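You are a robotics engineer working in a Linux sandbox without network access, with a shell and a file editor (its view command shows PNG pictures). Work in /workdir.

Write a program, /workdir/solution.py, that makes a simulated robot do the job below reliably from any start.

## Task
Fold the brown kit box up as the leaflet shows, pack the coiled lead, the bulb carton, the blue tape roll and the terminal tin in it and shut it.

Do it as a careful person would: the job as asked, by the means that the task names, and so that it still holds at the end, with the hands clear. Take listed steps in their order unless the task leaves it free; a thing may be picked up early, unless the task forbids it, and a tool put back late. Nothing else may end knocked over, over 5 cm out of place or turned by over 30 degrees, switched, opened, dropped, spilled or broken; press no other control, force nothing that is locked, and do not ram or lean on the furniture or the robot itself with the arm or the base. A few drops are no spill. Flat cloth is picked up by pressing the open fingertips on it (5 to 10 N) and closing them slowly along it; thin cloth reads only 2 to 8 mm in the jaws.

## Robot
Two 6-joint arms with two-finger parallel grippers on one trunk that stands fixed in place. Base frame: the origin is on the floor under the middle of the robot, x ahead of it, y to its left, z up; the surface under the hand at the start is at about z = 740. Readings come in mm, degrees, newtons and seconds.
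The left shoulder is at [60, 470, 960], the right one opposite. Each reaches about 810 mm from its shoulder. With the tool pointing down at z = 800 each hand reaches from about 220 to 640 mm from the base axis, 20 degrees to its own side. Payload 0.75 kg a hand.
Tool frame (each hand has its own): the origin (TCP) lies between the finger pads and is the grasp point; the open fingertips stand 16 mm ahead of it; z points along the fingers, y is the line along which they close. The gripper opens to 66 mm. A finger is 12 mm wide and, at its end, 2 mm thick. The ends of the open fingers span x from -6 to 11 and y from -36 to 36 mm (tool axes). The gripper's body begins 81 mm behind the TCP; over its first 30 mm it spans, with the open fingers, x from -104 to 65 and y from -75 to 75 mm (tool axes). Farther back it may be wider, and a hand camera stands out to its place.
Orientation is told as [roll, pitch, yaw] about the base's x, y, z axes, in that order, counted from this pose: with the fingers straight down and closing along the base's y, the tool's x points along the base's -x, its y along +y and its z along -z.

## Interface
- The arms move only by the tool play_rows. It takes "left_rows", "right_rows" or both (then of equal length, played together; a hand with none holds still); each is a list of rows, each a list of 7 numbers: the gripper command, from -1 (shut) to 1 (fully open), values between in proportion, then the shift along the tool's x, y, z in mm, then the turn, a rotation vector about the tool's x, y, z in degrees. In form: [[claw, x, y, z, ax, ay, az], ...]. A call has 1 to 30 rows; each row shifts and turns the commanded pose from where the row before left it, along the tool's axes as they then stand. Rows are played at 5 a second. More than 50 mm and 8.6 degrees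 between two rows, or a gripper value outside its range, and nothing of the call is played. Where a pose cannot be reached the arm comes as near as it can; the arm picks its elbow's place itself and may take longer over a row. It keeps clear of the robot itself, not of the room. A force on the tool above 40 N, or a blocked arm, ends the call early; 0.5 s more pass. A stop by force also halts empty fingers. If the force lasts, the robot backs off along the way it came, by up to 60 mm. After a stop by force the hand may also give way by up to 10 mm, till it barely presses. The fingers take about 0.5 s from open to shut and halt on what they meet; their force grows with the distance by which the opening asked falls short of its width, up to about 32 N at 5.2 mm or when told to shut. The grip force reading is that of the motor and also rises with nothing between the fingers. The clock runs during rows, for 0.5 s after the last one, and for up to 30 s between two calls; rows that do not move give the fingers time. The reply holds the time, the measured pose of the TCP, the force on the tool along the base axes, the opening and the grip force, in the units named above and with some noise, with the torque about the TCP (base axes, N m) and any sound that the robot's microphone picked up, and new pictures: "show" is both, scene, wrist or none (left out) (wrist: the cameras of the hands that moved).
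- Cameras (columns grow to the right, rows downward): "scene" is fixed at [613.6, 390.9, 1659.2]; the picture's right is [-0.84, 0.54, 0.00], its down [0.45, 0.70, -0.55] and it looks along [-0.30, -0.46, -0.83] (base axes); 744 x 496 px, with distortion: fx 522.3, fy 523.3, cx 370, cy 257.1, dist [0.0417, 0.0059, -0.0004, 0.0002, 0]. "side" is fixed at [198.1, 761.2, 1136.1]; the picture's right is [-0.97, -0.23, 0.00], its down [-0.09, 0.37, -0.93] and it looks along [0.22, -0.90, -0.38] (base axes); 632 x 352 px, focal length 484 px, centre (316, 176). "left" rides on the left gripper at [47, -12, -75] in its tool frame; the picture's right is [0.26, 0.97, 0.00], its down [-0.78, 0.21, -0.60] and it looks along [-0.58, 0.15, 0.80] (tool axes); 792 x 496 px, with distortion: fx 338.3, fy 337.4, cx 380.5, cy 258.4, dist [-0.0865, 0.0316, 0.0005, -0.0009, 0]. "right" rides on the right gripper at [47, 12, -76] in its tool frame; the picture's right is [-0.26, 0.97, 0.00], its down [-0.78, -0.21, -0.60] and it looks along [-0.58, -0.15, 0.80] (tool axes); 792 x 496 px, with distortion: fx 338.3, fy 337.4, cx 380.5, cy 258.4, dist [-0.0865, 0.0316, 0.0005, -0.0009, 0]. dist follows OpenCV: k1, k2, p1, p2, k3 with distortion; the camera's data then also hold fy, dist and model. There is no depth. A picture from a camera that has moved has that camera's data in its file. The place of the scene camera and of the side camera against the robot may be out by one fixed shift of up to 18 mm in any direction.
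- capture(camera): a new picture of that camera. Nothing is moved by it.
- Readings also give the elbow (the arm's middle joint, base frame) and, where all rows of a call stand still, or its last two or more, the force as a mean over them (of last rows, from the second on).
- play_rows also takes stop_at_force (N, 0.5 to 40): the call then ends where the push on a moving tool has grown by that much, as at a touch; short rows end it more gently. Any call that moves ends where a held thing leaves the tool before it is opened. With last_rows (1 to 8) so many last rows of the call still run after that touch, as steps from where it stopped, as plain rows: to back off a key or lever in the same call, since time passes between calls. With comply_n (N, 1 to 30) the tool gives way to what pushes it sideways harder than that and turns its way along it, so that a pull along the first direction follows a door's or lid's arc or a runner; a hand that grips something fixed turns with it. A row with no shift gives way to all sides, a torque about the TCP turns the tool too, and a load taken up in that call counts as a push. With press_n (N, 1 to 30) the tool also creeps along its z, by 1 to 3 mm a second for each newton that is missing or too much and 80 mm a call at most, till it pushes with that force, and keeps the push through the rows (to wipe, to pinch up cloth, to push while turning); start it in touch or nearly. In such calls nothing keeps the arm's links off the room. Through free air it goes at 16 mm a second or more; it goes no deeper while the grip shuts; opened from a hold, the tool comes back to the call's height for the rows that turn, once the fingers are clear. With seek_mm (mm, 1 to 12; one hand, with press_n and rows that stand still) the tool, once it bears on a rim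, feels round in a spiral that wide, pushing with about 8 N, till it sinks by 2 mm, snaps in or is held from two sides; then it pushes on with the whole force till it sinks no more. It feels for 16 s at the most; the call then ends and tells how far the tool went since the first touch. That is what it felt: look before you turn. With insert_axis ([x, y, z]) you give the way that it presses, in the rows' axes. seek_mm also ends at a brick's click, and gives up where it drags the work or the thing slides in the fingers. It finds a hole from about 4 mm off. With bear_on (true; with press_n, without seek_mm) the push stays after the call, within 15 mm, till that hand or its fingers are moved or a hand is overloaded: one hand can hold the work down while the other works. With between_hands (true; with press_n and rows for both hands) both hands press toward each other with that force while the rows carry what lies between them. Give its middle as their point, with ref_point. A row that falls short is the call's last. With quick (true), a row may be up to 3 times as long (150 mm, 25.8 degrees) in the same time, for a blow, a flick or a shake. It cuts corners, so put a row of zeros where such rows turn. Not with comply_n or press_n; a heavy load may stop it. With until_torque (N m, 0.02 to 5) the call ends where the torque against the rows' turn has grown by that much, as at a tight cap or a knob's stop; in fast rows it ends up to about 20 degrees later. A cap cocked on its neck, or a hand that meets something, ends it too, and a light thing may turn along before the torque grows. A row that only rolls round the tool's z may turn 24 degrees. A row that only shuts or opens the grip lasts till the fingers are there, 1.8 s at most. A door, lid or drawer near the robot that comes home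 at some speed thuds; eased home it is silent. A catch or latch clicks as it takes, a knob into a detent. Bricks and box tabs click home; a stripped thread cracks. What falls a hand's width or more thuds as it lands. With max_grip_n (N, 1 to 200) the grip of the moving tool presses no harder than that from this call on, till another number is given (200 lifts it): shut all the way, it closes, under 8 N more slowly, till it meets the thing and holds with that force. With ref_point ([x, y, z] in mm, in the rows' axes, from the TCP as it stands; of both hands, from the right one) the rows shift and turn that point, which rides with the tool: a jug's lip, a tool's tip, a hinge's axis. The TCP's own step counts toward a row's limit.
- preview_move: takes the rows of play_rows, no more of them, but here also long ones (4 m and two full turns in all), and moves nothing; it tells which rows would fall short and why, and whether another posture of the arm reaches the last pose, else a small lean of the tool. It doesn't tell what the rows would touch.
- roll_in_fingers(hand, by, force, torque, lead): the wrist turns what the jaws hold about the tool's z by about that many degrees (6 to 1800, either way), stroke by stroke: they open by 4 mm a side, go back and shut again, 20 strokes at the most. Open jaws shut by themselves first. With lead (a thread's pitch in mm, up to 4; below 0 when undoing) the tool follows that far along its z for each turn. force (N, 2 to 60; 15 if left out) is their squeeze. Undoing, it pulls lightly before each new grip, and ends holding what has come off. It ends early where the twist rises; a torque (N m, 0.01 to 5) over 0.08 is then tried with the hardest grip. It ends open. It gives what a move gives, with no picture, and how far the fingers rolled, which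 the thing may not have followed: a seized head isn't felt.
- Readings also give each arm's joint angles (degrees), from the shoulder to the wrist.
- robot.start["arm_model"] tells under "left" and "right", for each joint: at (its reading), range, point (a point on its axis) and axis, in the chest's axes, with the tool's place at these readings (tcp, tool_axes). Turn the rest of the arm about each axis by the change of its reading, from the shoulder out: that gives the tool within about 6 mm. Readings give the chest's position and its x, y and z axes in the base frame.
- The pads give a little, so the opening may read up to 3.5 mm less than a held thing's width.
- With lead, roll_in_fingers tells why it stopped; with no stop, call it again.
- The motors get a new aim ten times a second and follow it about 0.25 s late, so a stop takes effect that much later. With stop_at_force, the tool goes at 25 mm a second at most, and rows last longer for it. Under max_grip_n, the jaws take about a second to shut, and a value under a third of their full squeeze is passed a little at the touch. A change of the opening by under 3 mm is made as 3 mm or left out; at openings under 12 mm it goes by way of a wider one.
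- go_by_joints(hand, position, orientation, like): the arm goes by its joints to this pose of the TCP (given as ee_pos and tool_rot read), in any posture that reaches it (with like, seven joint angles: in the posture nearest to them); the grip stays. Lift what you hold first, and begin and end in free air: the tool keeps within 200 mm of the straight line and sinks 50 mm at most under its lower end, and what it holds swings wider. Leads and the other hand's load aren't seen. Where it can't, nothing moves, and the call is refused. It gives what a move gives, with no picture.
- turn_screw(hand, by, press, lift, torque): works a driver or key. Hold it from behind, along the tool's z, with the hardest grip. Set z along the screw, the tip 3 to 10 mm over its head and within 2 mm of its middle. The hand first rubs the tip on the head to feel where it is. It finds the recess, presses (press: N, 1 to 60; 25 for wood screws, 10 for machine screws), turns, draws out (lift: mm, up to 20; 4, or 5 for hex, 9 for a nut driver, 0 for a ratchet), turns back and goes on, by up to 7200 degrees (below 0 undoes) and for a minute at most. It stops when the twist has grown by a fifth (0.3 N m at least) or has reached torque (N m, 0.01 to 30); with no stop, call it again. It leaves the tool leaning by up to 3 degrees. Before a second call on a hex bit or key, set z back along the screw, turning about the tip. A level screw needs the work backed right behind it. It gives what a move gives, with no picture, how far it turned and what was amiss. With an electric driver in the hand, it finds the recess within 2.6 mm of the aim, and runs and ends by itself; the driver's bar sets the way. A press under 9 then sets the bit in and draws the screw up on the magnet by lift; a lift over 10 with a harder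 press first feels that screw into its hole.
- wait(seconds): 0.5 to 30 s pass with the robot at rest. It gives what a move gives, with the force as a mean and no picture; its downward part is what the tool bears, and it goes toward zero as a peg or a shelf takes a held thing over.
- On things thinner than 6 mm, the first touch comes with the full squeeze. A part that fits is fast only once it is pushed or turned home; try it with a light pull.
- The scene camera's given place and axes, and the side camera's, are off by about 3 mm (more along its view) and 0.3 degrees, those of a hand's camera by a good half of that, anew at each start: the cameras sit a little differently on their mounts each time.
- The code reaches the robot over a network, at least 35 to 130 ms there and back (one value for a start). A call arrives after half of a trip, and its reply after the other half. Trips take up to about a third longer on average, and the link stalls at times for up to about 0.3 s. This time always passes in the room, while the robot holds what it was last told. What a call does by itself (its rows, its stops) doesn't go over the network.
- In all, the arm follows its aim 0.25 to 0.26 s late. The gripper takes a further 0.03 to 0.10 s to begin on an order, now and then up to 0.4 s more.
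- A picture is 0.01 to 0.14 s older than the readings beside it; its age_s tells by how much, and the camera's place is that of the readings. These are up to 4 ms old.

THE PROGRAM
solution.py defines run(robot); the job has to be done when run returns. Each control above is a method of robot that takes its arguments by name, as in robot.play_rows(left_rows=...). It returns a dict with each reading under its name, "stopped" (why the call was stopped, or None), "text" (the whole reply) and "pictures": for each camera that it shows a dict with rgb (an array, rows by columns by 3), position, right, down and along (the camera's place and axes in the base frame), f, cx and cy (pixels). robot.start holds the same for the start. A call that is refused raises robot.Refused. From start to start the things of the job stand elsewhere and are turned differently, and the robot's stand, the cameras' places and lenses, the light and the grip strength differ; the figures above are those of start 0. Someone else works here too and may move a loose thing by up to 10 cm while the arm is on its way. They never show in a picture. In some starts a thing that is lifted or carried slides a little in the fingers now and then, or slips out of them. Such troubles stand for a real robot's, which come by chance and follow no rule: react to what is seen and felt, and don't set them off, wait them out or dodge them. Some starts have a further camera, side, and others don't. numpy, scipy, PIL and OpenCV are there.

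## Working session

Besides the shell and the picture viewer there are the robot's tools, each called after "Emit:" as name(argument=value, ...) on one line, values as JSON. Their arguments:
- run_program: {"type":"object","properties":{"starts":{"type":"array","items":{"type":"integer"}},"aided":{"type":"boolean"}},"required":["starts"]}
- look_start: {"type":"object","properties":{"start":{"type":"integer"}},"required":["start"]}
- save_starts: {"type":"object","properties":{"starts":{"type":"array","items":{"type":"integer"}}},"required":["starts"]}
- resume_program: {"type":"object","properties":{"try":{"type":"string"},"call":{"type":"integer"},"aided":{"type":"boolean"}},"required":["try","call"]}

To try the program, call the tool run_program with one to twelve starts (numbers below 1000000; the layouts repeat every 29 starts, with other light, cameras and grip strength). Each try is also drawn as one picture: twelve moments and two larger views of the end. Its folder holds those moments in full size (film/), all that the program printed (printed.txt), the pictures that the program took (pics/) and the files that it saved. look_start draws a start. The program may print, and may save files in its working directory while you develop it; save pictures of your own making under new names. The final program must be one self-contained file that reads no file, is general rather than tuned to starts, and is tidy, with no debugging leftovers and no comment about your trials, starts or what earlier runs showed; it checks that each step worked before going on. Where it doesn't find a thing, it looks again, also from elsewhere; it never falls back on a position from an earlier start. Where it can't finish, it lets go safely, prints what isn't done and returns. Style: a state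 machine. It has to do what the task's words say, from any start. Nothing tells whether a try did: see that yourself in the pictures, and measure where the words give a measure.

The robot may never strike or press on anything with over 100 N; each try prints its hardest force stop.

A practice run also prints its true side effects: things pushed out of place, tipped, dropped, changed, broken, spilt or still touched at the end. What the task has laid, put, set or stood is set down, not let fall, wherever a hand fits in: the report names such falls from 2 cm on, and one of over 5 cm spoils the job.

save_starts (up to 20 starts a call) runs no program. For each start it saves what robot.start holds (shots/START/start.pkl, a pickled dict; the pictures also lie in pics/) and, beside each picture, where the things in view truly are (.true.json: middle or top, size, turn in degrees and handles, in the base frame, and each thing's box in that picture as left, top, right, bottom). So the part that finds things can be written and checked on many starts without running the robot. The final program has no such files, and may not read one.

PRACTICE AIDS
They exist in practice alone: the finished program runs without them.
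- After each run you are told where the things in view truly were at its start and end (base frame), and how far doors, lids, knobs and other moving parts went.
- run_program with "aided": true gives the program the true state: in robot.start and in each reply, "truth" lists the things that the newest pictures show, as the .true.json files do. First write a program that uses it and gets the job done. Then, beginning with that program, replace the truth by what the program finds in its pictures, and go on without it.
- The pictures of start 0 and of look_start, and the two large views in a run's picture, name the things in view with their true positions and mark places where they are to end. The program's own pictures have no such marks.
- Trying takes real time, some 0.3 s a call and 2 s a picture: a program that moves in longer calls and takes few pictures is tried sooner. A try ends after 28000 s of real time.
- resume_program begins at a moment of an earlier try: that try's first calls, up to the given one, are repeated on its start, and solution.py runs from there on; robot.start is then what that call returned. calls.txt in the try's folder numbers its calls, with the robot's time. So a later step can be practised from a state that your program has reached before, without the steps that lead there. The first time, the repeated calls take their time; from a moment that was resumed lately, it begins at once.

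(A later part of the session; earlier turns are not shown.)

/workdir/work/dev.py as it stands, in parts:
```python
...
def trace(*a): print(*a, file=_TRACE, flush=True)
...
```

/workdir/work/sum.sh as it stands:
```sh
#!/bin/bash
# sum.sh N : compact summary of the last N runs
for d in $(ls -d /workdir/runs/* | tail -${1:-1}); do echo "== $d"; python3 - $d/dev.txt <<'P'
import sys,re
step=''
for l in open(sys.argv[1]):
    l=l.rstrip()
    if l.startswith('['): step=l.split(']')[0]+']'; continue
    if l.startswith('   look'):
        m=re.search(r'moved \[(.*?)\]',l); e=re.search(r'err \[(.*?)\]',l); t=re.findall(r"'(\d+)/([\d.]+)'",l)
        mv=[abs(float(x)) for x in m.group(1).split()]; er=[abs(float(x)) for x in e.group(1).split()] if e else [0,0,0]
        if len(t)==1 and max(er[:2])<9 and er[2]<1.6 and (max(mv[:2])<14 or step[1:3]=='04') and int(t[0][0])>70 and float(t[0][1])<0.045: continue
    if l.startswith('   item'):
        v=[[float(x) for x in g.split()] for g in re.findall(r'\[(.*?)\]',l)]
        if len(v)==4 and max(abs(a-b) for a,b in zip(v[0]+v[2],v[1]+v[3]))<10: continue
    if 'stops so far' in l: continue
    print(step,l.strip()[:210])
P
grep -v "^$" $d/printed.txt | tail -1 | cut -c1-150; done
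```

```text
truly, parts that move: brown kit box right back ear turns from 90 (shut) to 0 (open) degrees: 0 at the start, -27.3 to 13.9 on the way, 1.5 at the end; brown kit box back wall turns from 90 (shut) to 0 (open) degrees: -0 at the start, -1.7 to 4.4 on the way, -0.4 at the end; brown kit box right lid wing turns from 90 (shut) to 0 (open) degrees: 0 at the start, 0 to 0.2 on the way, 0.2 at the end; brown kit box lid turns from 90 (shut) to 0 (open) degrees: 0 at the start, -0.8 to 0.1 on the way, -0.8 at the end; brown kit box right side turns from 90 (shut) to 0 (open) degrees: -0 at the start, -10.9 to 147.1 on the way, 87.5 at the end; brown kit box left back ear turns from 90 (shut) to 0 (open) degrees: 0 at the start, -68.8 to 0.2 on the way, -29.1 at the end; brown kit box right front ear turns from 90 (shut) to 0 (open) degrees: -0 at the start, -27.3 to 1.8 on the way, -4.5 at the end; brown kit box left lid wing turns from 90 (shut) to 0 (open) degrees: 0 at the start, 0 to 1.2 on the way, 1.2 at the end
make room: the hand missed the coiled lead
make room: the coiled lead has been moved
fold the front ears in: stopped in row 26 (left hand): the arm was blocked; the commanded pose is now the measured one
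fold the front ears in: a hand can't get to [475. 119. 764.]
fold the front ears in: a hand can't get to [473. 119. 764.]
fold the front ears in: a hand can't get to [473. 119. 764.]
fold the front ears in: a hand can't get to [473. 119. 764.]
Not done: fold the front ears in; fold the back ears in; roll the front wall in; latch the front wall; raise the far wing; raise the near wing; raise the flap; stand the wings up; pack the coiled lead; pack the bulb carton; pack the blue tape roll; pack the terminal tin; lift the lid; shut the box

start 75: the program ran to its end; ended at 1479 s after 740 calls; force stops 0; side effects: none; picture: runs/054_start75/film.png
truly, at the start (base frame, mm): brown kit box middle [382.0, -99.0, 741.0], turned 146.0 degrees; coiled lead middle [309.0, 297.0, 750.0], turned 98.0 degrees; brown kit box inside top [382.0, -100.0, 742.0], turned 146.0 degrees; bulb carton middle [491.0, 178.0, 754.0], turned -74.0 degrees; blue tape roll middle [367.0, 155.0, 749.0], turned -64.0 degrees; terminal tin middle [400.0, -496.0, 750.0], turned 86.0 degrees; brown kit box right front ear middle [352.0, 57.0, 741.0], turned to -0.0 degrees (shut 90.0, open 0.0); brown kit box inner wall middle [477.0, 42.0, 741.0], turned to -0.0 degrees (shut 90.0, open 0.0); brown kit box wall top middle [461.0, 18.0, 741.0], turned to -0.0 degrees (shut 90.0, open 0.0); brown kit box front wall middle [445.0, -6.0, 741.0], turned to -0.0 degrees (shut 90.0, open 0.0); brown kit box back wall middle [320.0, -192.0, 741.0], turned to -0.0 degrees (shut 90.0, open 0.0); brown kit box right back ear middle [227.0, -128.0, 741.0], turned to 0.0 degrees (shut 90.0, open 0.0); brown kit box right side middle [289.0, -36.0, 741.0], turned to 0.0 degrees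 (shut 90.0, open 0.0); brown kit box left back ear middle [413.0, -254.0, 741.0], turned to 0.0 degrees (shut 90.0, open 0.0); brown kit box lid middle [260.0, -281.0, 741.0], turned to 0.0 degrees (shut 90.0, open 0.0); brown kit box left side middle [476.0, -162.0, 741.0], turned to -0.0 degrees (shut 90.0, open 0.0)
truly, at the end (base frame, mm): brown kit box middle [387.0, 4.0, 741.0], turned 179.0 degrees; coiled lead middle [420.0, 28.0, 753.0], turned 44.0 degrees; brown kit box inside top [387.0, 3.0, 742.0], turned 179.0 degrees; bulb carton middle [351.0, 30.0, 756.0], turned -92.0 degrees; blue tape roll middle [419.0, -40.0, 752.0], turned 74.0 degrees; terminal tin middle [355.0, -42.0, 753.0], turned 0.0 degrees; brown kit box wall top middle [388.0, 87.0, 794.0], turned to 87.9 degrees (shut 90.0, open 0.0); brown kit box lid flap middle [388.0, 81.0, 773.0], turned to 86.5 degrees (shut 90.0, open 0.0); brown kit box front wall middle [388.0, 90.0, 768.0], turned to 89.5 degrees (shut 90.0, open 0.0); brown kit box right front ear middle [331.0, 88.0, 767.0], turned to 89.6 degrees (shut 90.0, open 0.0); brown kit box inner wall middle [388.0, 85.0, 768.0], turned to 92.6 degrees (shut 90.0, open 0.0); brown kit box left front ear middle [445.0, 87.0, 767.0], turned to 89.6 degrees (shut 90.0, open 0.0); brown kit box lid middle [387.0, -2.0, 794.0], turned to 92.0 degrees (shut 90.0, open 0.0); brown kit box back wall middle [386.0, -82.0, 768.0], turned to 87.6 degrees (shut 90.0, open 0.0); brown kit box right back ear middle [329.0, -78.0, 767.0], turned to 89.5 degrees (shut 90.0, open 0.0); brown kit box right lid wing middle [305.0, 3.0, 774.0], turned to 89.9 degrees (shut 90.0, open 0.0)
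truly, parts that move: brown kit box right front ear turns from 90 (shut) to 0 (open) degrees: -0 at the start, -27.7 to 140.5 on the way, 89.6 at the end; brown kit box inner wall turns from 90 (shut) to 0 (open) degrees: -0 at the start, -3.8 to 108.4 on the way, 92.6 at the end; brown kit box wall top turns from 90 (shut) to 0 (open) degrees: -0 at the start, -0.4 to 100 on the way, 87.9 at the end; brown kit box front wall turns from 90 (shut) to 0 (open) degrees: -0 at the start, -0.6 to 90.5 on the way, 89.5 at the end; brown kit box back wall turns from 90 (shut) to 0 (open) degrees: -0 at the start, -0.7 to 90.3 on the way, 87.6 at the end; brown kit box right back ear turns from 90 (shut) to 0 (open) degrees: 0 at the start, -27.7 to 142.5 on the way, 89.5 at the end; brown kit box right side turns from 90 (shut) to 0 (open) degrees: 0 at the start, -5.7 to 147.7 on the way, 90.4 at the end; brown kit box left back ear turns from 90 (shut) to 0 (open) degrees: 0 at the start, -67.2 to 145.6 on the way, 89.5 at the end
shut the box: the box has slid away
shut the box: the box has slid away
```

```bash
cd /workdir; bash work/sum.sh 12 | cut -c1-190 | grep -v "^\[22_[1-4]" | head -120
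```

```text
== /workdir/runs/054_start59
[01 @4 9s] cal 6 [ 2.9  1.7 -0.1] [-1.   0.1 -0.4  3.5  1.6 -1.2] [ 0.4  0.2  0.  -1.   0.2  0.8]
[02 @27 73s] edge [240.6   0.    0.1] lead [ -7.  -10.3] carton [-2.8 -1.6] roll [-2.5 -1.4] tin [-2.6 -0.9] 1326
[03 @35 93s] item coiled lead [473.  285.7] true [480. 296.] -> [518.4 358.5] true [523. 361.]
[12 @332 702s] TEXT 338 heard: click, click
[22 @588 1157s] look 615: moved [ -1.8 -40.9  -1.5] err [2.4 2.5 0.5] ['252/0.013'] | Sf=91 Sn=90 EfF=90? EnF=90? EfB=90 EnB=89 front=90? top=86 inner=93? back=86 lid=51 flap=57 Wf=94 Wn=90
[22 @588 1157s] TROUBLE 615 the box has slid away ['shut']
[22 @588 1157s] look 622: moved [ 0.1 -0.2 -0.2] err [2.6 2.3 0.3] lid~33 ['206/0.045'] | Sf=91 Sn=90 EfF=90 EnF=90 EfB=89 EnB=88 front=90 top=86 inner=93 back=61 lid=30 flap=57 Wf=94 Wn=90
shut the box: the box has slid away
== /workdir/runs/054_start61
[01 @4 9s] cal 6 [-1.1 -3.6  0.2] [ 0.4  0.1  0.1 -1.9 -0.7 -0.6] [ 0.5 -0.1  0.1 -0.7 -0.9 -0.8]
[02 @26 74s] edge [245.8   0.    0.2] lead [0.9 2.8] carton [2.  1.6] roll [1.6 1.9] tin [2.7 4. ] 1065
[12 @331 726s] TEXT 336 heard: click, click
[22 @594 1204s] look 624: moved [  5.1 -60.7  -1.9] err [-2.2 -2.7  0.6] ['159/0.756', '178/0.016'] | Sf=90 Sn=90 EfF=90? EnF=90? EfB=89 EnB=89 front=90? top=89 inner=91? back=79 lid=50 flap
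[22 @594 1204s] TROUBLE 624 the box has slid away ['shut']
shut the box: the box has slid away
== /workdir/runs/054_start62
[01 @4 10s] cal 6 [-1.8 -0.6 -0.4] [ 0.5 -0.2 -0.2 -1.5 -0.3 -0.5] [-1.   0.1 -0.3  3.1 -0.7  1.5]
[02 @26 70s] edge [245.4   0.    0. ] lead [1.8 0.4] carton [3.1 1.5] roll [2.3 0.6] tin [1.3 1.8] 1215
[11 @262 583s] TEXT 291 heard: click, click
[22 @546 1097s] look 572: moved [  2.1 -30.4  -1.6] err [-1.5 -1.2 -0. ] ['172/0.008'] | Sf=92 Sn=91 EfF=90? EnF=90? EfB=90 EnB=90 front=90? top=84 inner=95? back=89 lid=69 flap=57 Wf=93 Wn=
[22 @546 1097s] TROUBLE 572 the box has slid away ['shut']
shut the box: the box has slid away
== /workdir/runs/054_start68
[01 @4 9s] cal 6 [ 3.2 -2.6 -0.6] [ 0.7  0.3  0.4 -2.3  0.2 -0.3] [-0.9  0.1 -0.5  2.6  1.7 -1.6]
[02 @26 71s] edge [241.3   0.   -0. ] lead [-3.4 -4. ] carton [-0.3  3.5] roll [-2.5  1.3] tin [-2.9  2.2] 1081
[12 @282 652s] TEXT 328 heard: click, click
[22 @544 1128s] look 573: moved [ -2.7 -50.4  -1.4] err [ 2.  -1.1  0.4] ['255/0.011'] | Sf=90 Sn=90 EfF=90? EnF=90? EfB=89 EnB=89 front=90? top=86 inner=94? back=83 lid=52 flap=57 Wf=91 Wn=
[22 @544 1128s] TROUBLE 573 the box has slid away ['shut']
shut the box: the box has slid away
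== /workdir/runs/054_start70
[01 @4 9s] cal 6 [-3.3  2.2 -0.2] [ 0.8  0.1 -0.4 -0.6 -2.  -2.7] [-0.7 -0.2  0.   1.  -0.  -1.4]
[02 @27 73s] edge [247.5   0.   -0.4] lead [ 5.5 -2.8] carton [ 7.  -3.6] roll [ 5.8 -4.8] tin [ 1.8 -1.8] 1335
[11 @273 611s] TEXT 301 heard: click, click
[17 @391 882s] STOPPED 418 stopped in row 8 (left hand): the held thing left the tool; the commanded pose is now the measured one
[17 @391 882s] TROUBLE 418 stopped in row 8 (left hand): the held thing left the tool; the commanded pose is now the measured one ['<lambda>', 'pack', '_carry', 'carry_item', 'go', 'move', '
[17_1 @426 939s] item coiled lead [447.  244.3] true [447. 289.] -> [412.9  34.9] true [409.  37.]
[22 @529 1118s] look 563: moved [ 0. -0.  0.] err [-3.2 77.5  2.2] ['185/1.135', '212/0.573', '251/0.503'] | Sf=89 Sn=89 EfF=90? EnF=90? EfB=88 EnB=88 front=90? top=85 inner=95? back=72 lid=
[22 @529 1118s] TROUBLE 563 the box isn't to be seen ['shut', '_look']
[22 @529 1118s] look 574: moved [ -3.6 -75.2  -2.3] err [-3.9  3.1 -0.1] lid~33 ['402/0.022'] | Sf=89 Sn=89 EfF=90 EnF=90 EfB=88 EnB=87 front=90 top=85 inner=95 back=50 lid=28 flap=57 Wf=92 
Not done: shut the box
== /workdir/runs/054_start72
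[01 @4 9s] cal 4 [ 6.4 -4.3  0.1] [ 1.1 -1.2  2.1 -6.3  2.6  5.4] [ 0.6 -0.1  0.3 -0.8  0.2 -0.3]
[02 @26 72s] edge [287.2   0.    0.4] lead [-14.8  -5.3] carton [-14.6  10.5] roll [-9.7  8.1] tin [-3.4  6.1] 774
[03 @34 92s] item bulb carton [434.4 243.5] true [449. 233.] -> [459.2 338.3] true [476. 328.]
[03 @34 92s] item blue tape roll [519.3 137.1] true [529. 129.] -> [583.  318.7] true [595. 308.]
[03 @34 92s] item coiled lead [411.2 112.7] true [426. 118.] -> [398.2 407.2] true [418. 400.]
[04 @89 166s] look 93: moved [-0.2  0.5  0.2] err [ 6.1 -3.8  0.3] ['134/0.050'] |
[04 @89 166s] look 108: moved [-19.   -1.6  -4.5] err [  7.7 -11.2   1.1] ['206/0.010'] |
[04 @89 166s] look 122: moved [-2.4 -4.3 -0.5] err [  6.7 -11.3   1. ] ['206/0.010'] |
[09 @211 410s] look 243: moved [-7.5 -2.6  0.7] err [  8.6 -11.    1.7] ['299/0.010'] | Sf=85 Sn=86 EfF=81 EnF=78 EfB=-41 EnB=-26 top=15
[10 @243 494s] look 273: moved [-4.4  0.3 -0.8] err [  8.3 -10.8   0.8] ['299/0.012'] | Sf=85 Sn=88 EfF=81 EnF=78 EfB=86 EnB=84 top=15
[12 @299 671s] TEXT 304 heard: click, click
[12 @299 671s] look 314: moved [-2.2 -1.6 -0.1] err [  9.3 -10.3   1.7] ['306/0.012'] | Sf=90 Sn=90 EfF=90 EnF=90 EfB=86 EnB=84 front=90 top=94 inner=85
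[16 @373 810s] look 379: moved [ 0.3 -5.8  0.4] err [  6.9 -10.6   0.5] Wf~50 Wn~42 ['361/0.011'] | Sf=90? Sn=90 EfF=90 EnF=90 EfB=85? EnB=84? front=90 top=93 inner=86 flap=58 Wf=47 Wn=47
[16 @373 810s] look 401: moved [-1.   3.4 -0.7] err [  8.  -10.    0.8] Wf~94 Wn~92 ['371/0.010'] | Sf=90? Sn=90 EfF=90 EnF=90 EfB=85? EnB=84 front=90 top=93 inner=86 flap=57 Wf=94 Wn=92
[17 @401 887s] look 416: moved [ 0.9 -4.9  0.2] err [  7.6 -10.4   0.8] ['318/0.009'] | Sf=90? Sn=90? EfF=90 EnF=90 EfB=85? EnB=84 front=90 top=92 inner=87 flap=57 Wf=94 Wn=92
[17 @401 887s] item coiled lead [398.2 407.2] true [418. 400.] -> [407.9  29.4] true [415.  20.]
[18 @436 941s] item bulb carton [459.2 338.3] true [476. 328.] -> [340.1  28.8] true [348.  20.]
[19 @454 969s] STOPPED 474 stopped in row 1 (left hand): the force on the tool passed its limit at 40 N (the readings are from after the stop); the commanded pose is now the measured one
[19 @454 969s] TROUBLE 474 stopped in row 1 (left hand): the force on the tool passed its limit at 40 N (the readings are from after the stop); the commanded pose is now the measured one ['<
[19 @454 969s] look 485: moved [ 0.3 -0.1  0. ] err [  8.  -10.5   0.8] ['325/0.010'] | Sf=90 Sn=90 EfF=90 EnF=90 EfB=85? EnB=84 front=90 top=92 inner=87 flap=57 Wf=94 Wn=92
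[21 @530 1092s] look 535: moved [-0.7 -0.3 -0. ] err [  7.2 -10.8   0.8] flap~48 ['282/0.011'] | Sf=90 Sn=90 EfF=90 EnF=90 EfB=85 EnB=84 front=90 top=92 inner=87 flap=57 Wf=94 Wn=92
[22 @561 1148s] look 590: moved [0. 0. 0.] err [ 6.6 82.2  0.8] ['135/0.775', '78/0.389'] | Sf=90 Sn=89 EfF=90? EnF=90? EfB=90 EnB=90 front=90? top=92 inner=87? back=89 lid=10 flap=57 Wf=93 
[22 @561 1148s] TROUBLE 590 the box isn't to be seen ['shut', '_look']
[22 @561 1148s] look 601: moved [  2.7 -92.    0.5] err [10.5 -9.8  1.3] lid~18 ['92/0.472', '357/0.019'] | Sf=90 Sn=89 EfF=90 EnF=90 EfB=88 EnB=86 front=90 top=92 inner=87 back=66 lid=5 fla
Not done: shut the box
== /workdir/runs/054_start73
[01 @4 9s] cal 6 [-6.3 -2.4  0.4] [-0.  -0.1 -0.6 -0.5 -1.   1.3] [-0.6  0.1 -0.4  1.9 -1.7  3.4]
[02 @26 70s] edge [250.   0.  -0.] lead [4.8 1.5] carton [6.6 0. ] roll [6.8 0.4] tin [5.4 1.3] 1392
[11 @260 588s] TEXT 286 heard: click, click
[22 @523 1087s] look 553: moved [-0.  0.  0.] err [-5.1 88.2  0.5] ['180/0.827', '169/0.541'] | Sf=90 Sn=89 EfF=90? EnF=90? EfB=90 EnB=90 front=90? top=84 inner=95? back=89 lid=7 flap=57 Wf=
[22 @523 1087s] TROUBLE 553 the box isn't to be seen ['shut', '_look']
[22 @523 1087s] look 564: moved [ -0.6 -88.6  -0.7] err [-5.9 -0.4 -0.1] lid~10 ['513/0.038'] | Sf=90 Sn=89 EfF=90 EnF=90 EfB=89 EnB=86 front=90 top=84 inner=95 back=69 flap=57 Wf=95 Wn=91
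Not done: shut the box
== /workdir/runs/054_start74
[01 @4 9s] cal 6 [ 0.8 -2.5 -0.2] [-0.6  0.4  0.1  0.7  0.7 -0.8] [ 0.4  0.1  0.  -0.2 -1.3  1.2]
[02 @27 72s] edge [242.8   0.    0.3] lead [-3.6  1.5] carton [-2.5  1.5] roll [-2.8  2.8] tin [1.  3.1] 1127
[03 @35 93s] TROUBLE 60 the hand missed the coiled lead ['make_room', 'set_aside', '_carry', 'carry_item']
[03_1 @67 146s] TROUBLE 75 the coiled lead has been moved ['make_room', 'set_aside', '_carry']
[09 @229 446s] STOPPED 251 stopped in row 26 (left hand): the arm was blocked; the commanded pose is now the measured one
[09 @229 446s] TROUBLE 251 stopped in row 26 (left hand): the arm was blocked; the commanded pose is now the measured one ['<lambda>', 'fold_ears', 'move', 'follow', '_send']
[09 @229 446s] look 264: moved [ 43.4  18.  -44.1] err [ 0.3 -2.3 -0.2] ['295/0.008'] | Sf=77 Sn=88 EfF=80 EnF=-4 EfB=-29 top=18
[09_1 @264 527s] TROUBLE 264 a hand can't get to [475. 119. 764.] ['<lambda>', 'fold_ears', 'leave_box', 'carry_box', 'take_box', 'go', 'move']
[09_2 @270 535s] TROUBLE 270 a hand can't get to [473. 119. 764.] ['<lambda>', 'fold_ears', 'leave_box', 'carry_box', 'take_box', 'go', 'move']
[09_3 @276 541s] TROUBLE 276 a hand can't get to [473. 119. 764.] ['<lambda>', 'fold_ears', 'leave_box', 'carry_box', 'take_box', 'go', 'move']
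[09_4 @282 546s] TROUBLE 282 a hand can't get to [473. 119. 764.] ['<lambda>', 'fold_ears', 'leave_box', 'carry_box', 'take_box', 'go', 'move']
[09_4 @282 546s] END 284 550s Sf=77 Sn=88 EfF=80? EnF=-4 EfB=-29 top=18 lead [ 231.4 -359.1] carton [ 136.3 -377.2] roll [  63.8 -434.6] tin [-310.6  314.5]
Not done: fold the front ears in; fold the back ears in; roll the front wall in; latch the front wall; raise the far wing; raise the near wing; raise 
== /workdir/runs/054_start75
[01 @4 9s] cal 6 [2.3 0.1 0.4] [-1.9  0.2 -0.1  4.6  2.   1.2] [-0.1 -0.1 -0.   1.3 -0.3  3.7]
[02 @26 74s] edge [240.5   0.    0.4] lead [-4.4 -1.6] carton [-2.4  1.4] roll [-4.2 -1.3] tin [-1.7  1.3] 1414
[11 @284 639s] TEXT 313 heard: click, click
[22 @532 1136s] look 563: moved [  1.3 -60.3  -1.3] err [ 3.2 -0.6  0.6] ['168/0.400', '199/0.013'] | Sf=90 Sn=90 EfF=90? EnF=90? EfB=89 EnB=89 front=90? top=84 inner=95? back=79 lid=49 flap
[22 @532 1136s] TROUBLE 563 the box has slid away ['shut']
shut the box: the box has slid away
== /workdir/runs/054_start76
[01 @8 17s] cal 6 [-3.3  0.4 -0.9] [ 1.4  0.6 -0.7 -2.5 -1.8  1.1] [-1.1 -0.2  0.2  1.8  0.6  0.9]
[02 @30 78s] edge [245.3   0.   -0.5] lead [-3.4 -0.3] carton [-0.2 -0.5] roll [-1.4 -2.8] tin [ 6.9 -0.9] 1040
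[11 @308 652s] STOPPED 333 stopped in row 3 (right hand): the held thing left the tool; the commanded pose is now the measured one
[12 @341 721s] TEXT 345 heard: click, click
[17 @439 937s] TROUBLE 474 the coiled lead has been moved ['<lambda>', 'pack', '_carry']
[17_1 @480 1010s] TROUBLE 505 the coiled lead has been moved ['<lambda>', 'pack', '_carry']
[22 @627 1258s] look 656: moved [0. 0. 0.] err [-0.9 91.4 -0.8] ['156/0.803', '108/0.508'] | Sn=89 Sf=90 EnF=90? EfF=90? EnB=90 EfB=90 front=90? top=87 inner=92? back=90 lid=5 flap=57 Wn=92 
[22 @627 1258s] TROUBLE 656 the box isn't to be seen ['shut', '_look']
[22 @627 1258s] look 667: moved [  0.8 -97.    0.1] err [-1.2  1.4 -0.7] lid~6 ['101/0.131', '433/0.016'] | Sn=89 Sf=90 EnF=90 EfF=90 EnB=86 EfB=90 front=90 top=87 inner=92 back=68 flap=57 W
Not done: shut the box
== /workdir/runs/054_start77
[01 @8 17s] cal 6 [-4.2 -4.2  0.6] [ 0.1  0.1  0.3 -2.2 -0.2  3.3] [ 0.5  0.5 -0.3 -0.1 -2.8  2.3]
[02 @30 77s] edge [248.9   0.    0.6] lead [5.3 6.2] carton [5.8 7.4] roll [10.2  6.2] tin [-0.4  2.9] 1183
[03 @38 97s] item blue tape roll [ 517.2 -357.8] true [ 507. -364.] -> [ 522.3 -440.3] true [ 512. -445.]
[03 @38 97s] item bulb carton [621.8 -30.6] true [616. -38.] -> [ 603.9 -494.1] true [ 593. -500.]
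[11 @320 660s] TEXT 351 heard: click, click
[18 @497 1002s] item bulb carton [ 603.9 -494.1] true [ 593. -500.] -> [340.1  28.4] true [335.  26.]
[19 @525 1043s] item blue tape roll [ 522.3 -440.3] true [ 512. -445.] -> [411.  -36.6] true [405. -40.]
[22 @603 1165s] look 630: moved [ -6.8 -32.6  -0.7] err [-4.3 -4.2  0.9] ['191/0.012'] | Sn=90 Sf=90 EnF=90? EfF=90? EnB=89 EfB=90 front=90? top=83 inner=96? back=86 lid=53 flap=57 Wn=92 Wf=
[22 @603 1165s] TROUBLE 630 the box has slid away ['shut']
[22 @603 1165s] look 637: moved [-0.3 -0.8  0.1] err [-4.6 -5.   1. ] lid~34 ['238/0.046'] | Sn=90 Sf=90 EnF=90 EfF=90 EnB=88 EfB=90 front=90 top=83 inner=96 back=64 lid=32 flap=57 Wn=92 Wf=
shut the box: the box has slid away
== /workdir/runs/054_start82
```

```bash
cd /workdir && awk '/^\[21 /,/^\[22_1/' runs/054_start59/trace.txt | grep -v settle | cut -c1-210 | sed 's/Sf=[0-9?]* //; s/Sn=[0-9?]* //; s/E[fn]F=[0-9?]* //g; s/front=[0-9?]* //; s/top=[0-9?]* //; s/inner=[0-9?]* //' | head -80
```

```text
[21 @556 1100s] lift the lid
  557 lift_lid.look.views_from.go | F [  24.9 -156.1  197.7] m[-4.9 -1.1 -2.3] w66.0
  559 lift_lid.look.views_from.go | B [ 31.8 258.2 184.5] m[1.2 0.6 0.4] w66.0
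  560 lift_lid.look.views_from.go | B [ 30.9 305.7 199.7] m[ 0.8  0.7 -0.3] w66.0
   look 561: moved [-0.7 -0.3 -0.1] err [ 3.4  2.3 -0.1] flap~59 ['354/0.010'] | EfB=87 EnB=84 flap=58 Wf=94 Wn=90
  562 lift_lid.hold_by_tin.hold.go | F [ 26.8   2.6 123.3] m[-6.2 -0.1 -3.9] w0.0
      true [-3.4 -2.3  0.1] tilt 0 EfB=87 EnB=84 flap=58? Wf=94? Wn=90?
  564 lift_lid.hold_by_tin.hold.go | F [28.4 39.6 34.6] m[-5.1 -0.2 -2.9] w0.0
      true [-3.4 -2.3  0.1] tilt 0 EfB=87 EnB=84 flap=58? Wf=94? Wn=90?
  568 lift_lid.hold_by_tin.hold | F [33.  40.4 25.9] m[-0.4  0.6  3.4] w0.0
      true [-3.4 -2.3  0.1] tilt 0 EfB=87 EnB=84 flap=58? Wf=94? Wn=90?
  570 lift_lid.hold_by_tin.hold.bear | F [33.  40.6 25.6] m[-0.5  0.8  3.1] w0.0
      true [-3.4 -2.3  0.1] tilt 0 EfB=87 EnB=84 flap=58? Wf=94? Wn=90?
  572 lift_lid.go | B [  0.8 327.6  52.3] m[ 0.8 -1.  -0.5] w27.7
      true [-3.4 -2.3  0.1] tilt 0 EfB=87 EnB=84 flap=58 Wf=94? Wn=90?
  574 lift_lid | B [ -0.7 308.1  17.3] m[-0.7 -1.6 -0.2] w27.7
      true [-3.4 -2.3  0.1] tilt 0 EfB=87 EnB=84 flap=58 Wf=94? Wn=90?
  576 lift_lid.pinch.grip | B [ -1.8 309.   16.6] m[-1.8 -0.8 -0.9] w1.5
      true [-3.4 -2.3  0.1] tilt 0 EfB=87 EnB=84 flap=62 Wf=94? Wn=90?
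  578 lift_lid | B [ -0.8 184.8 202.8] m[-0.8  0.  -1.5] w1.5
      true [-3.4 -2.3  0.1] tilt 0 EfB=88 EnB=87 back=52 lid=12 flap=52 Wf=94? Wn=90?
  580 lift_lid | B [ -1.  157.  214.8] m[-1.   0.7 -1.8] w1.5
      true [-3.4 -2.3  0.1] tilt 0 EfB=88 EnB=88 back=60 lid=11 flap=50 Wf=94? Wn=90?
  583 lift_lid | B [ -0.3 246.6 158.4] m[-0.3 -0.6  0.6] w1.5
      true [-3.4 -2.3  0.1] tilt 0 EfB=88 EnB=85 back=38 lid=3 flap=58 Wf=94? Wn=90?
  585 lift_lid.let_go.grip | B [ -0.3 246.6 158.4] m[-0.3 -0.5  0.6] w66.0
      true [-2.4 -2.3  0.1] tilt 0 EfB=88 EnB=84 back=20 lid=3? flap=58 Wf=94? Wn=90?
  587 lift_lid.let_go | B [  0.1 240.9 202.3] m[0.1 1.6 0.2] w66.0
      true [-2.4 -2.3  0.1] tilt 0 EfB=88 EnB=84 back=20 lid=3? flap=58 Wf=94? Wn=90?
[22 @588 1157s] shut the box
  589 shut.push_lid.go | B [ -1.1 365.4  33.6] m[-1.1 -1.6 -0.6] w0.0
      true [-2.4 -2.3  0.1] tilt 0 EfB=88 EnB=84 back=20 lid=3? flap=58 Wf=94? Wn=90?
  591 shut.push_lid | B [ -2.9 166.8  86.2] m[-2.9 -0.1  1.5] w0.0
      true [-2.4 -2.3  0.1] tilt 0 EfB=88 EnB=86 back=46 lid=3 flap=58 Wf=94 Wn=90
  593 shut.push_lid | B [-4.3 91.6 41.7] m[-4.3  2.6  0.5] w0.0
      true [-2.4 -2.3  0.1] tilt 0 EfB=89 EnB=89 back=84 lid=32 flap=58? Wf=94? Wn=90
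  596 shut.push_lid | B [ -1.2  58.4 159. ] m[-1.2  1.5  3.2] w0.0
      true [-3.4 -2.3  0.1] tilt 0 EfB=89 EnB=88 back=73 lid=39 flap=57 Wf=94 Wn=90
  598 shut.push_lid.let_up.bear | F [32.5 41.1 25.6] m[-0.9  1.3  3.1] w0.0
      true [-3.4 -2.3  0.1] tilt 0 EfB=89 EnB=88 back=73 lid=39 flap=57 Wf=94 Wn=90
  600 shut.push_lid.let_up.shift | F [35.2 38.8 40. ] m[ 1.8 -1.  -2.5] w0.0
      true [-3.4 -2.3  0.1] tilt 0 EfB=89 EnB=88 back=73 lid=39 flap=57 Wf=94 Wn=90
  602 shut.push_lid | F [  -1.  -168.1  108.6] m[-1.   1.9 -1.4] w0.0
      true [-3.4 -2.3  0.1] tilt 0 EfB=89? EnB=88? back=73 lid=39 flap=57 Wf=94 Wn=90
  604 shut.push_lid | B [ -8.1  -7.6 119.7] m[-8.1 -0.  13.8] w0.0
      true [ -9.3 -39.3  -0.9] tilt 0 EfB=93 EnB=88? back=80 lid=55 flap=57 Wf=92 Wn=91
  611 shut.push_lid | F [  -1.  -209.3  126.6] m[-1.   0.7 -3.4] w0.0
      true [ -4.3 -43.3  -1.9] tilt 0 EfB=90 EnB=89 back=86 lid=51 flap=57 Wf=94 Wn=90
  613 shut.look.views_from.go | F [  25.3 -157.   193.4] m[-3.9 -0.2 -4.2] w66.0
  614 shut.look.views_from.go | F [  26.  -155.6  195.6] m[-4.2 -0.6 -4.4] w66.0
   look 615: moved [ -1.8 -40.9  -1.5] err [2.4 2.5 0.5] ['252/0.013'] | EfB=90 EnB=89 back=86 lid=51 flap=57 Wf=94 Wn=90
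   TROUBLE 615 the box has slid away ['shut']
  616 recover.release_all.grip | B [ -0.8  32.3 110.1] m[-1.7 -1.   4.1] w13.9
  617 recover.release_all | B [ -1.6  94.3 144.4] m[-1.1  1.7  1.3] w13.9
  618 recover.release_all.grip | F [  30.3 -113.6  195.9] m[-4.6 -0.3 -4.1] w66.0
  619 recover.look.views_from.go | F [  28.9 -155.9  198.1] m[-5.2 -1.  -1.9] w66.0
  621 recover.look.views_from.go | B [ 25.6 306.7 200.2] m[-0.2  1.8  0.2] w66.0
   look 622: moved [ 0.1 -0.2 -0.2] err [2.6 2.3 0.3] lid~33 ['206/0.045'] | EfB=89 EnB=88 back=61 lid=30 flap=57 Wf=94 Wn=90
[22_1 @622 1222s] shut the box
```

```bash
cd /workdir && f() { awk "/^\[$2/,/^(\[$3|END)/" runs/054_start$1/trace.txt | grep -v "settle\|views_from\|recover" | sed 's/Sf=[0-9?]* //; s/Sn=[0-9?]* //; s/E[fn][FB]=[0-9?]* //g; s/front=[0-9?]* //; s/top=[0-9?]* //; s/inner=[0-9?]* //; s/W[fn]=[0-9?]* *//g; s/tilt 0//' | awk '/^ *true/{printf " %s\n",$0; next} {printf "%s%s",(p?"":""),$0; if ($0 !~ /\|.*w[0-9.]*$/) printf "\n"}' | sed 's/  */ /g' | cut -c1-190; }; f 61 "22_1" "22_3"; echo; f 73 "22 " "22_1"
```

```text
[22_1 @631 1275s] shut the box
 632 shut.leave_box.carry_box.take_box.go | F [ -1.2 -81.8 66.5] m[-1.2 1. 1.5] w28.1 true [ 1.9 2.8 -0.4] back=55? lid=30 flap=57 
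 635 shut.leave_box.carry_box.take_box | F [ 0.6 -84.1 19. ] m[ 0.6 -1.3 -1. ] w28.1 true [ 1.9 2.8 -0.4] back=55? lid=30? flap=57 
 642 shut.leave_box.carry_box.take_box.pinch.grip | F [ -1.1 -82.6 21.4] m[-1.1 0.3 1.4] w7.0 true [ 1.9 0.8 -0.4] back=55? lid=30? flap=57 
 644 shut.leave_box.carry_box | F [ -5.7 -22.6 20.8] m[-2.2 -1.3 0.8] w7.0 true [-4.7 61.6 0.6] back=55? lid=30 flap=57 
 look 647: moved [-1.5 -2.9 -0.9] err [-2.4 -2.9 0.1] ['99/0.008'] | back=55? lid=30? flap=57 
 648 shut.leave_box.let_go.grip | F [ 1.1 -80.3 20.2] m[-1.6 -0.4 0.2] w35.9 true [ 2.4 2.9 -0.1] back=55? lid=30? flap=57 
 650 shut.leave_box.let_go | F [ 1.3 -79.4 80.1] m[-1.4 0.5 0.1] w35.9 true [ 2.4 2.9 -0.1] back=55? lid=30 flap=57 
 look 655: moved [0.6 0.7 0.3] err [-1.8 -2.2 0.5] lid~27 ['268/0.012'] | back=55? lid=30 flap=57 
 656 shut.push_lid.hold_by_tin.hold.go | F [ 28.1 2.4 127.5] m[-2.8 -0.3 0.3] w0.0 true [ 1.8 2.2 -0.5] back=55? lid=30? flap=57 
 658 shut.push_lid.hold_by_tin.hold.go | F [28.8 40.8 36.9] m[-2.1 0.7 -0.6] w0.0 true [ 1.8 2.2 -0.5] back=40 lid=30? flap=57 
 663 shut.push_lid.hold_by_tin.hold | F [30.4 41.7 26.3] m[-0.5 1.6 3.8] w0.0 true [ 1.8 2.2 -0.5] back=40 lid=30? flap=57 
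 665 shut.push_lid.hold_by_tin.hold.bear | F [30. 42.2 25.8] m[-0.9 2.1 3.3] w0.0 true [ 1.8 2.2 -0.5] back=40 lid=30? flap=57 
 667 shut.push_lid.go | B [ -2.4 364. 35.5] m[-2.4 -3.1 1.3] w0.0 true [ 1.8 2.2 -0.5] back=40 lid=30? flap=57? 
 670 shut.push_lid | B [ -2.9 165.4 86.1] m[-2.9 -1.5 1.3] w0.0 true [ 1.8 2.2 -0.5] back=40 lid=30 flap=57 
 672 shut.push_lid | B [-4. 91.6 41.5] m[-4. 2.7 0.3] w0.0 true [ 1.8 2.2 -0.5] back=84 lid=32 flap=57? 
 675 shut.push_lid | B [ -2.9 45.4 152.2] m[-2.9 1.6 1.2] w0.0 true [ 1.8 2.2 -0.5] back=77 lid=41 flap=54 
 677 shut.push_lid.let_up.bear | F [29. 43.6 26. ] m[-1.9 3.5 3.5] w0.0 true [1.8 2.2 0.5] back=77 lid=41 flap=54 
 679 shut.push_lid.let_up.shift | F [31.5 39.8 40.2] m[ 0.6 -0.2 -2.3] w0.0 true [ 1.8 -0.8 1.5] back=76 lid=40 flap=44 
 681 shut.push_lid | F [ 1.1 -168.2 109.2] m[ 1.1 1.8 -0.8] w0.0 true [ 1.8 -1.8 1.5] back=76 lid=40 flap=45 
 683 shut.push_lid | B [ -9.7 -7.7 118.2] m[-9.7 -0.1 12.3] w0.0 true [ -4.8 -36.8 0.5] back=79 lid=55 flap=46 
 691 shut.push_lid | F [ 0.7 -209.1 127.9] m[ 0.7 0.9 -2.1] w0.0 true [ 2.2 -39.8 -1.5] back=84 lid=52 flap=46 
 look 695: moved [ 0.1 -41.8 -1.1] err [-2. -2.1 0.4] ['265/0.010'] | back=84 lid=52 flap=46 
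 TROUBLE 695 the box has slid away ['shut']
 look 702: moved [ 0.1 0.1 -0.2] err [-1.9 -2. 0.2] lid~31 ['222/0.037'] | back=60 lid=30 flap=47 
[22_2 @702 1390s] shut the box
 703 shut.leave_box.carry_box.take_box.go | F [ -2.3 -82.5 64.8] m[-2.3 0.3 -0.2] w28.1 true [ 1.9 2. -0.2] back=60? lid=30? flap=47 
 708 shut.leave_box.carry_box.take_box | F [ -0. -81.3 20.5] m[-0. 1.6 0.5] w28.1 true [ 1.9 2. -0.2] back=60? lid=30? flap=47 
 714 shut.leave_box.carry_box.take_box.pinch.grip | F [ -0.4 -82.3 19.7] m[-0.4 0.5 -0.3] w7.0 true [ 1.9 2. -0.2] back=60? lid=30? flap=47 
 716 shut.leave_box.carry_box | F [ -0.4 -43. 19.4] m[-2.6 -4.1 -0.6] w7.0 true [-1.3 40.9 1.8] back=60? lid=30 flap=47 
 look 719: moved [-3.5 -4.3 0.1] err [-2.5 -1.3 0.1] ['124/0.006'] | back=60? lid=30? flap=47 
 720 shut.leave_box.let_go.grip | F [ 1.9 -79.7 19.4] m[-1.4 -1.2 -0.6] w35.9 true [ 2.5 2.3 -0.1] back=60? lid=30? flap=47 
 722 shut.leave_box.let_go | F [ 2.3 -79.5 81. ] m[-1. -0.9 1. ] w35.9 true [ 2.5 2.3 -0.1] back=60? lid=30? flap=47 
 look 727: moved [ 0.4 -0.2 0.2] err [-2.1 -2.6 0.3] lid~30 ['267/0.006'] | back=60? lid=30 flap=47 
 728 shut.push_lid.back_up.go | F [ -1.5 -102.3 26.9] m[-1.5 0.2 1.9] w0.0 true [ 2.1 2.6 -0.3] back=60? lid=30 flap=47 
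 732 shut.push_lid.back_up | F [ -3.2 -86.2 25. ] m[-3.2 1.3 0. ] w0.0 true [ 2.1 2.6 -0.3] back=60? lid=30 flap=47 
 734 shut.push_lid.go | B [ -1.5 365.7 35.3] m[-1.5 -1.4 1.1] w0.0 true [ 2.1 2.6 -0.3] back=41 lid=30? flap=47? 
 736 shut.push_lid | B [ -2.4 165.9 87.2] m[-2.4 -1. 2.5] w0.0 true [ 2.1 3.6 -0.3] back=41 lid=30 flap=47 
 738 shut.push_lid | B [-3.7 92.3 43. ] m[-3.7 3.3 1.8] w0.0 true [ 2.1 3.6 -0.3] back=84 lid=31 flap=47? 
 741 shut.push_lid | B [ -3. 40.4 151. ] m[-3. 1.4 2.3] w0.0 true [ 2.1 3.6 -0.3] back=86? lid=43 flap=47 
 743 shut.push_lid | B [ -3.3 -6.3 108.5] m[-3.3 1.3 2.6] w0.0 true [0.1 3.6 0.7] back=86? lid=62 flap=47 
 747 shut.push_lid | F [ 0.1 -125.3 46. ] m[0.1 2.2 1. ] w0.0 true [0.1 3.6 0.7] back=90 lid=62 flap=47 
 look 750: moved [-2.1 1.2 0.8] err [-2.2 -2.3 0.1] ['171/0.009'] | back=90 lid=62 flap=47 
 751 shut.go | F [ -2.1 -61.5 130.2] m[-2.1 -0.6 0.8] w50.0 true [ 2.2 2.3 -0.1] back=90 lid=62 flap=47 
 754 shut.stroke | F [ 1. -57.9 120.7] m[1. 1.5 2.3] w37.3 true [ 2.2 2.3 -0.1] back=89 lid=64 flap=60 
 756 shut | B [ 2.6 100.3 176.3] m[-0.9 -1.1 1.4] w0.0 true [ 2.2 2.3 -0.1] back=89? lid=64 flap=59 
 758 shut.back_up.go | B [ -1.1 101.1 47.4] m[-1.1 -1.4 2.4] w0.0 true [ 2.2 2.3 -0.1] back=89 lid=64 flap=59 
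 762 shut.back_up | B [-0.6 87.4 43.4] m[-0.6 -0.1 -1.6] w0.0 true [ 2.2 2.3 -0.1] back=89 lid=63 flap=60 
 764 shut.stroke | F [ -2.1 -51.6 115.7] m[-2.1 -1.7 2.1] w26.2 true [ 2.2 2.3 -0.1] back=89 lid=63 flap=106 
 768 shut.stroke | F [ 0.6 -60.6 80.2] m[0.6 0.5 0. ] w27.0 true [ 3.2 2.3 -0.1] back=88 lid=78 flap=107 
 770 shut.stroke | F [ -1.2 -64.9 77.3] m[-1.2 0.8 3.5] w23.0 true [ 2.2 1.3 -0.1] back=87 lid=81 flap=93 
 772 shut.stroke | F [ -1.2 -81.1 53.7] m[-1.2 0.8 0.8] w40.0 true [ 2.1 -0.7 -0.1] back=88 lid=92 flap=88 
 775 shut.let_go.grip | B [-2.6 86. 43. ] m[-2.6 -1.5 -2. ] w0.0 true [ 2.1 -0.7 -0.1] back=88 lid=92 flap=88 
 777 shut.let_go | B [ 0.5 121. 74.3] m[ 0.5 -1. 0.4] w0.0 true [ 2.1 -0.7 -0.1] back=88 lid=92 flap=88 
 779 shut.shift | F [ -0.7 -81. 80. ] m[-0.7 0.9 2.1] w40.2 true [ 2.1 -0.7 -0.1] back=88 lid=92 flap=88 
 781 shut.press_wall.hold.go | F [ -0.7 -83.2 64.7] m[-0.7 -0.7 1.7] w0.0 true [ 2.1 -0.7 -0.1] back=88 lid=92 flap=88 
 788 shut.press_wall.hold | F [ 0.2 -81.7 54.7] m[ 0.2 0.8 -0.3] w0.0 true [ 2.1 -0.7 -0.1] back=88 lid=92 flap=88 
 790 shut.press_wall.hold.bear | F [ -0. -81.6 54.2] m[-0. 0.9 -0.8] w0.0 true [ 2.1 -0.7 -0.1] back=88 lid=92 flap=86 
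 792 shut.press_wall.let_up.bear | F [ 0. -81.7 54.4] m[ 0. 0.8 -0.6] w0.0 true [ 2.1 -0.7 -0.1] back=88 lid=92 flap=86 
 794 shut.press_wall.let_up.shift | F [ 0.3 -81. 75.1] m[0.3 1.5 0.1] w0.0 true [ 2.1 -0.7 -0.1] back=88 lid=92 flap=86 
 look 799: moved [-1. -3. -0.1] err [-3.2 -2.3 0. ] lid~90 ['407/0.013'] | back=88 lid=92 flap=86 
END 799 1541s back=88 lid=92 flap=86 lead [-33.4 -25.4] carton [ 35.6 -23.6] roll [-33.3 41.6] tin [26.9 51.5]

[22 @523 1087s] shut the box
 524 shut.push_lid.go | B [ 0.8 361.9 33.3] m[ 0.8 -5.2 -0.9] w0.0 true [ 5.6 0.7 -0.5] back=21 lid=4? flap=57 
 528 shut.push_lid | B [ -1.9 165. 87.3] m[-1.9 -1.9 2.6] w0.0 true [ 5.6 0.7 -0.5] back=47 lid=3 flap=57 
 530 shut.push_lid | B [-3.9 88.6 43.2] m[-3.9 -0.3 2. ] w0.0 true [ 5.6 0.7 -0.5] back=88 flap=57? 
 533 shut.push_lid | B [ -2.8 56. 159.3] m[-2.8 -0.9 3.4] w0.0 true [ 5.6 -0.3 0.5] back=90 lid=15 flap=57 
 535 shut.push_lid.let_up.bear | F [30.4 40.4 26.3] m[-3.5 4. 3.8] w0.0 true [ 5.6 -0.3 0.5] back=90 lid=15 flap=57 
 537 shut.push_lid.let_up.shift | F [32. 39.8 48. ] m[-2. 3.4 5.5] w0.0 true [ 5.7 -13.3 -0.5] back=90 lid=9 flap=57 
 539 shut.push_lid | F [ -1.2 -171. 112.4] m[-1.2 -1. 2.4] w0.0 true [ 5.7 -13.3 -0.5] back=90 lid=9 flap=57 
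 541 shut.push_lid | B [ -2.6 -8.6 107.8] m[-2.6 -1. 1.8] w0.0 true [ 4.3 -87.3 -0.5] back=90 lid=8 flap=57? 
 545 shut.push_lid | F [ -1.9 -210.6 132.7] m[-1.9 -0.6 2.7] w0.0 true [ 4.3 -87.3 -0.5] back=89 lid=8 flap=57 
 look 553: moved [-0. 0. 0.] err [-5.1 88.2 0.5] ['180/0.827', '169/0.541'] | back=89 lid=7 flap=57 
 TROUBLE 553 the box isn't to be seen ['shut', '_look']
 look 564: moved [ -0.6 -88.6 -0.7] err [-5.9 -0.4 -0.1] lid~10 ['513/0.038'] | back=69 flap=57 
[22_1 @564 1164s] shut the box
```

```bash
cd /workdir && cat > work/tr.sh <<'E'
#!/bin/bash
# tr.sh RUNDIR FROM TO : condensed trace
awk "/^\[$2/,/^(\[$3|END)/" /workdir/runs/$1/trace.txt | grep -v "${4:-settle}\|views_from\|recover" | sed "${5:-s/S[fn]=[0-9?]* //g; s/E[fn][FB]=[0-9?]* //g; s/front=[0-9?]* //; s/top=[0-9?]* //; s/inner=[0-9?]* //; s/W[fn]=[0-9?]* *//g;} s/tilt 0//" | awk '/^ *true/{printf " %s",$0; next} {printf "\n%s",$0}' | sed 's/  */ /g' | cut -c1-190
E
bash work/tr.sh 053_start69 "22 " "22_1" | head -14; bash work/tr.sh 054_start70 "22_4" "23" | head -24;  bash work/tr.sh 054_start72 "22 " "22_1" | head -14
```

```text
[22 @553 1097s] shut the box
 554 shut.push_lid.go | B [ 0. 316. 95.] m[ 0. -2.9 2.8] w0.0 true [ 2.1 5.4 -0.7] back=14 lid=16? flap=54 
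 556 shut.push_lid.go | B [ -0.6 315.6 72.5] m[-0.6 -3.2 1.7] w0.0 true [ 2.1 5.4 -0.7] back=14 lid=16? flap=54 
 558 shut.push_lid | B [-4.8 90.7 54.1] m[-4.8 0.7 4. ] w0.0 true [ 2.1 5.4 -0.7] back=84 lid=26 flap=54? 
 561 shut.push_lid | B [ -1.7 56.4 159.5] m[-1.7 -0.5 3.6] w0.0 true [ 2.1 5.4 -0.7] back=80 lid=30 flap=54 
 563 shut.push_lid.let_up.bear | F [28.8 43.6 26.2] m[-3.8 4.2 3.7] w0.0 true [ 2.1 5.4 -0.7] back=80 lid=30 flap=54 
 565 shut.push_lid.let_up.shift | F [29.7 40.8 44.9] m[-3. 1.4 2.4] w0.0 true [ 2.1 5.4 -0.7] back=80 lid=30 flap=54 
 567 shut.push_lid | F [ -0.1 -168.6 110.3] m[-0.1 1.4 0.3] w0.0 true [ 2.1 5.4 -0.7] back=80 lid=30 flap=54 
 569 shut.push_lid | B [ -2.3 -8.9 109.5] m[-2.3 -1.3 3.5] w0.0 true [ 2.1 5.4 -0.7] back=90 lid=59 flap=54 
 576 shut.push_lid | F [ -2. -208.9 130.1] m[-2. 1.1 0.1] w0.0 true [ 2.1 5.4 -0.7] back=90 lid=60 flap=54 
 look 580: moved [0.9 1.3 0.1] err [-1.1 -4. 0.7] ['150/0.017'] | back=90 lid=60 flap=54 
 581 shut.go | F [ -3.5 -61.3 126.9] m[-3.5 -0.4 -2.5] w50.2 true [ 1.2 4. -0.7] back=90 lid=59 flap=54 
 587 shut.stroke | F [ -0.7 -59.4 119.4] m[-0.7 -0.1 1. ] w37.3 true [ 1.2 4. -0.7] back=89 lid=63 flap=63 

[22_4 @780 1536s] shut the box
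 781 shut.leave_box.carry_box.take_box.go | F [ -3. -83.6 67.8] m[-3. -0.8 2.8] w27.9 true [ 4.2 -2. 0.9] back=56? lid=29 flap=46 
 786 shut.leave_box.carry_box.take_box | F [ 1.1 -84. 18.8] m[ 1.1 -1.2 -1.2] w27.9 true [ 4.2 -2. 0.9] back=56? lid=29? flap=46 
 792 shut.leave_box.carry_box.take_box.pinch.grip | F [ -1.1 -82.3 20.9] m[-1.1 0.6 0.9] w7.0 true [ 4.3 -3. 0.9] back=56? lid=29? flap=46 
 794 shut.leave_box.carry_box | F [ -0.4 -24.7 20.3] m[-3.6 -3.7 0.3] w6.8 true [-0.7 54.8 3.9] back=56? lid=29 flap=46 
 look 797: moved [-3.5 -4.3 0.9] err [-3.5 2.8 -0.1] ['158/0.009'] | back=56? lid=29? flap=46 
 798 shut.leave_box.let_go.grip | F [ 0.6 -79.9 20.1] m[-1.6 -1.3 0.1] w35.9 true [ 3.5 -2.8 0.1] back=56? lid=29? flap=46 
 800 shut.leave_box.let_go | F [ -0.1 -79.2 79.5] m[-2.3 -0.6 -0.5] w35.9 true [ 3.5 -2.8 0.1] back=56? lid=29 flap=46 
 look 805: moved [-0.2 0.5 -0.2] err [-3.7 3.3 -0.2] lid~28 ['284/0.011'] | back=56? lid=29 flap=46 
 806 shut.push_lid.hold_by_tin.hold.go | F [ 27.7 -3. 130.3] m[-5.2 0.2 1. ] w0.0 true [ 3.7 -3.2 0.2] back=56? lid=29? flap=46 
 808 shut.push_lid.hold_by_tin.hold.go | F [29.2 37.4 38.8] m[-5.1 -0.9 1.3] w0.0 true [ 3.7 -3.2 0.2] back=38 lid=29? flap=46 
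 816 shut.push_lid.hold_by_tin.hold | F [31.2 38.4 22.3] m[-3. 0.1 -0.2] w0.0 true [ 3.7 -3.2 0.2] back=38 lid=29? flap=46 
 818 shut.push_lid.hold_by_tin.hold.bear | F [31.7 37.1 20.4] m[-2.5 -1.1 -2.1] w0.0 true [ 3.7 -3.2 0.2] back=38 lid=29? flap=46 
 820 shut.push_lid.go | B [ -0.5 366.2 33.7] m[-0.5 -0.8 -0.5] w0.0 true [ 3.7 -2.2 0.2] back=38 lid=29? flap=46? 
 822 shut.push_lid | B [ -1.5 166.9 83.7] m[-1.5 -0. -1. ] w0.0 true [ 3.7 -2.2 0.2] back=38 lid=29 flap=46 
 824 shut.push_lid | B [-3.4 94.1 38.1] m[-3.4 5.2 -3.1] w0.0 true [ 3.7 -2.2 0.2] back=79 lid=32 flap=46? 
 827 shut.push_lid | B [ -1.7 45.3 148. ] m[-1.7 1.9 -2.8] w0.0 true [ 2.7 -3.2 0.2] back=76 lid=42 flap=46 
 829 shut.push_lid.let_up.bear | F [31.1 40. 21.3] m[-3.1 1.7 -1.2] w0.0 true [ 2.7 -3.2 0.2] back=76 lid=43 flap=46 
 831 shut.push_lid.let_up.shift | F [31.7 39. 41.4] m[-2.6 0.7 -1.1] w0.0 true [ 3.7 -7.2 1.2] back=75 lid=41 flap=44 
 833 shut.push_lid | F [ -2. -169.2 112.9] m[-2. 0.8 2.9] w0.0 true [ 3.7 -7.2 1.2] back=75 lid=41 flap=45 
 835 shut.push_lid | B [ -8.2 -4.8 110.6] m[-8.2 2.8 4.6] w0.0 true [ -4. -55.1 -1.8] back=76 lid=54 flap=46 
 843 shut.push_lid | F [ -0.8 -208.9 132.6] m[-0.8 1.1 2.6] w0.0 true [ 3.9 -65.3 -1.8] back=78 lid=49 flap=46 
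 look 849: moved [ -0.3 -62.9 -2.1] err [-4.2 3.2 -0.3] ['150/0.583', '180/0.016'] | back=78 lid=48 flap=46 

[22 @561 1148s] shut the box
 TEXT 562 stops so far: 1, the hardest at 40 N
 562 shut.push_lid.go | B [ -2.5 366.3 35. ] m[-2.5 -0.7 0.8] w0.0 true [-7.1 10.9 -0.8] back=21 lid=4? flap=58 
 TEXT 564 stops so far: 1, the hardest at 40 N
 564 shut.push_lid | B [ -2.4 168. 84. ] m[-2.4 1.1 -0.7] w0.0 true [-7.1 10.9 -0.8] back=48 lid=3 flap=57 
 TEXT 566 stops so far: 1, the hardest at 40 N
 566 shut.push_lid | B [-4.1 94.9 39. ] m[-4.1 6. -2.2] w0.0 true [-7.1 10.9 -0.8] back=89 flap=57? 
 TEXT 568 stops so far: 1, the hardest at 40 N
 TEXT 569 stops so far: 1, the hardest at 40 N
 569 shut.push_lid | B [ -3. 59.9 154.4] m[-3. 3. -1.4] w0.0 true [-7.1 9.9 -0.8] back=90 lid=17 flap=57 
 TEXT 571 stops so far: 1, the hardest at 40 N
 571 shut.push_lid.let_up.bear | F [32.7 40. 27.7] m[-1. 3.6 5.2] w0.0 true [-7.1 9.9 -0.8] back=90 lid=17 flap=57 
 TEXT 573 stops so far: 1, the hardest at 40 N
```

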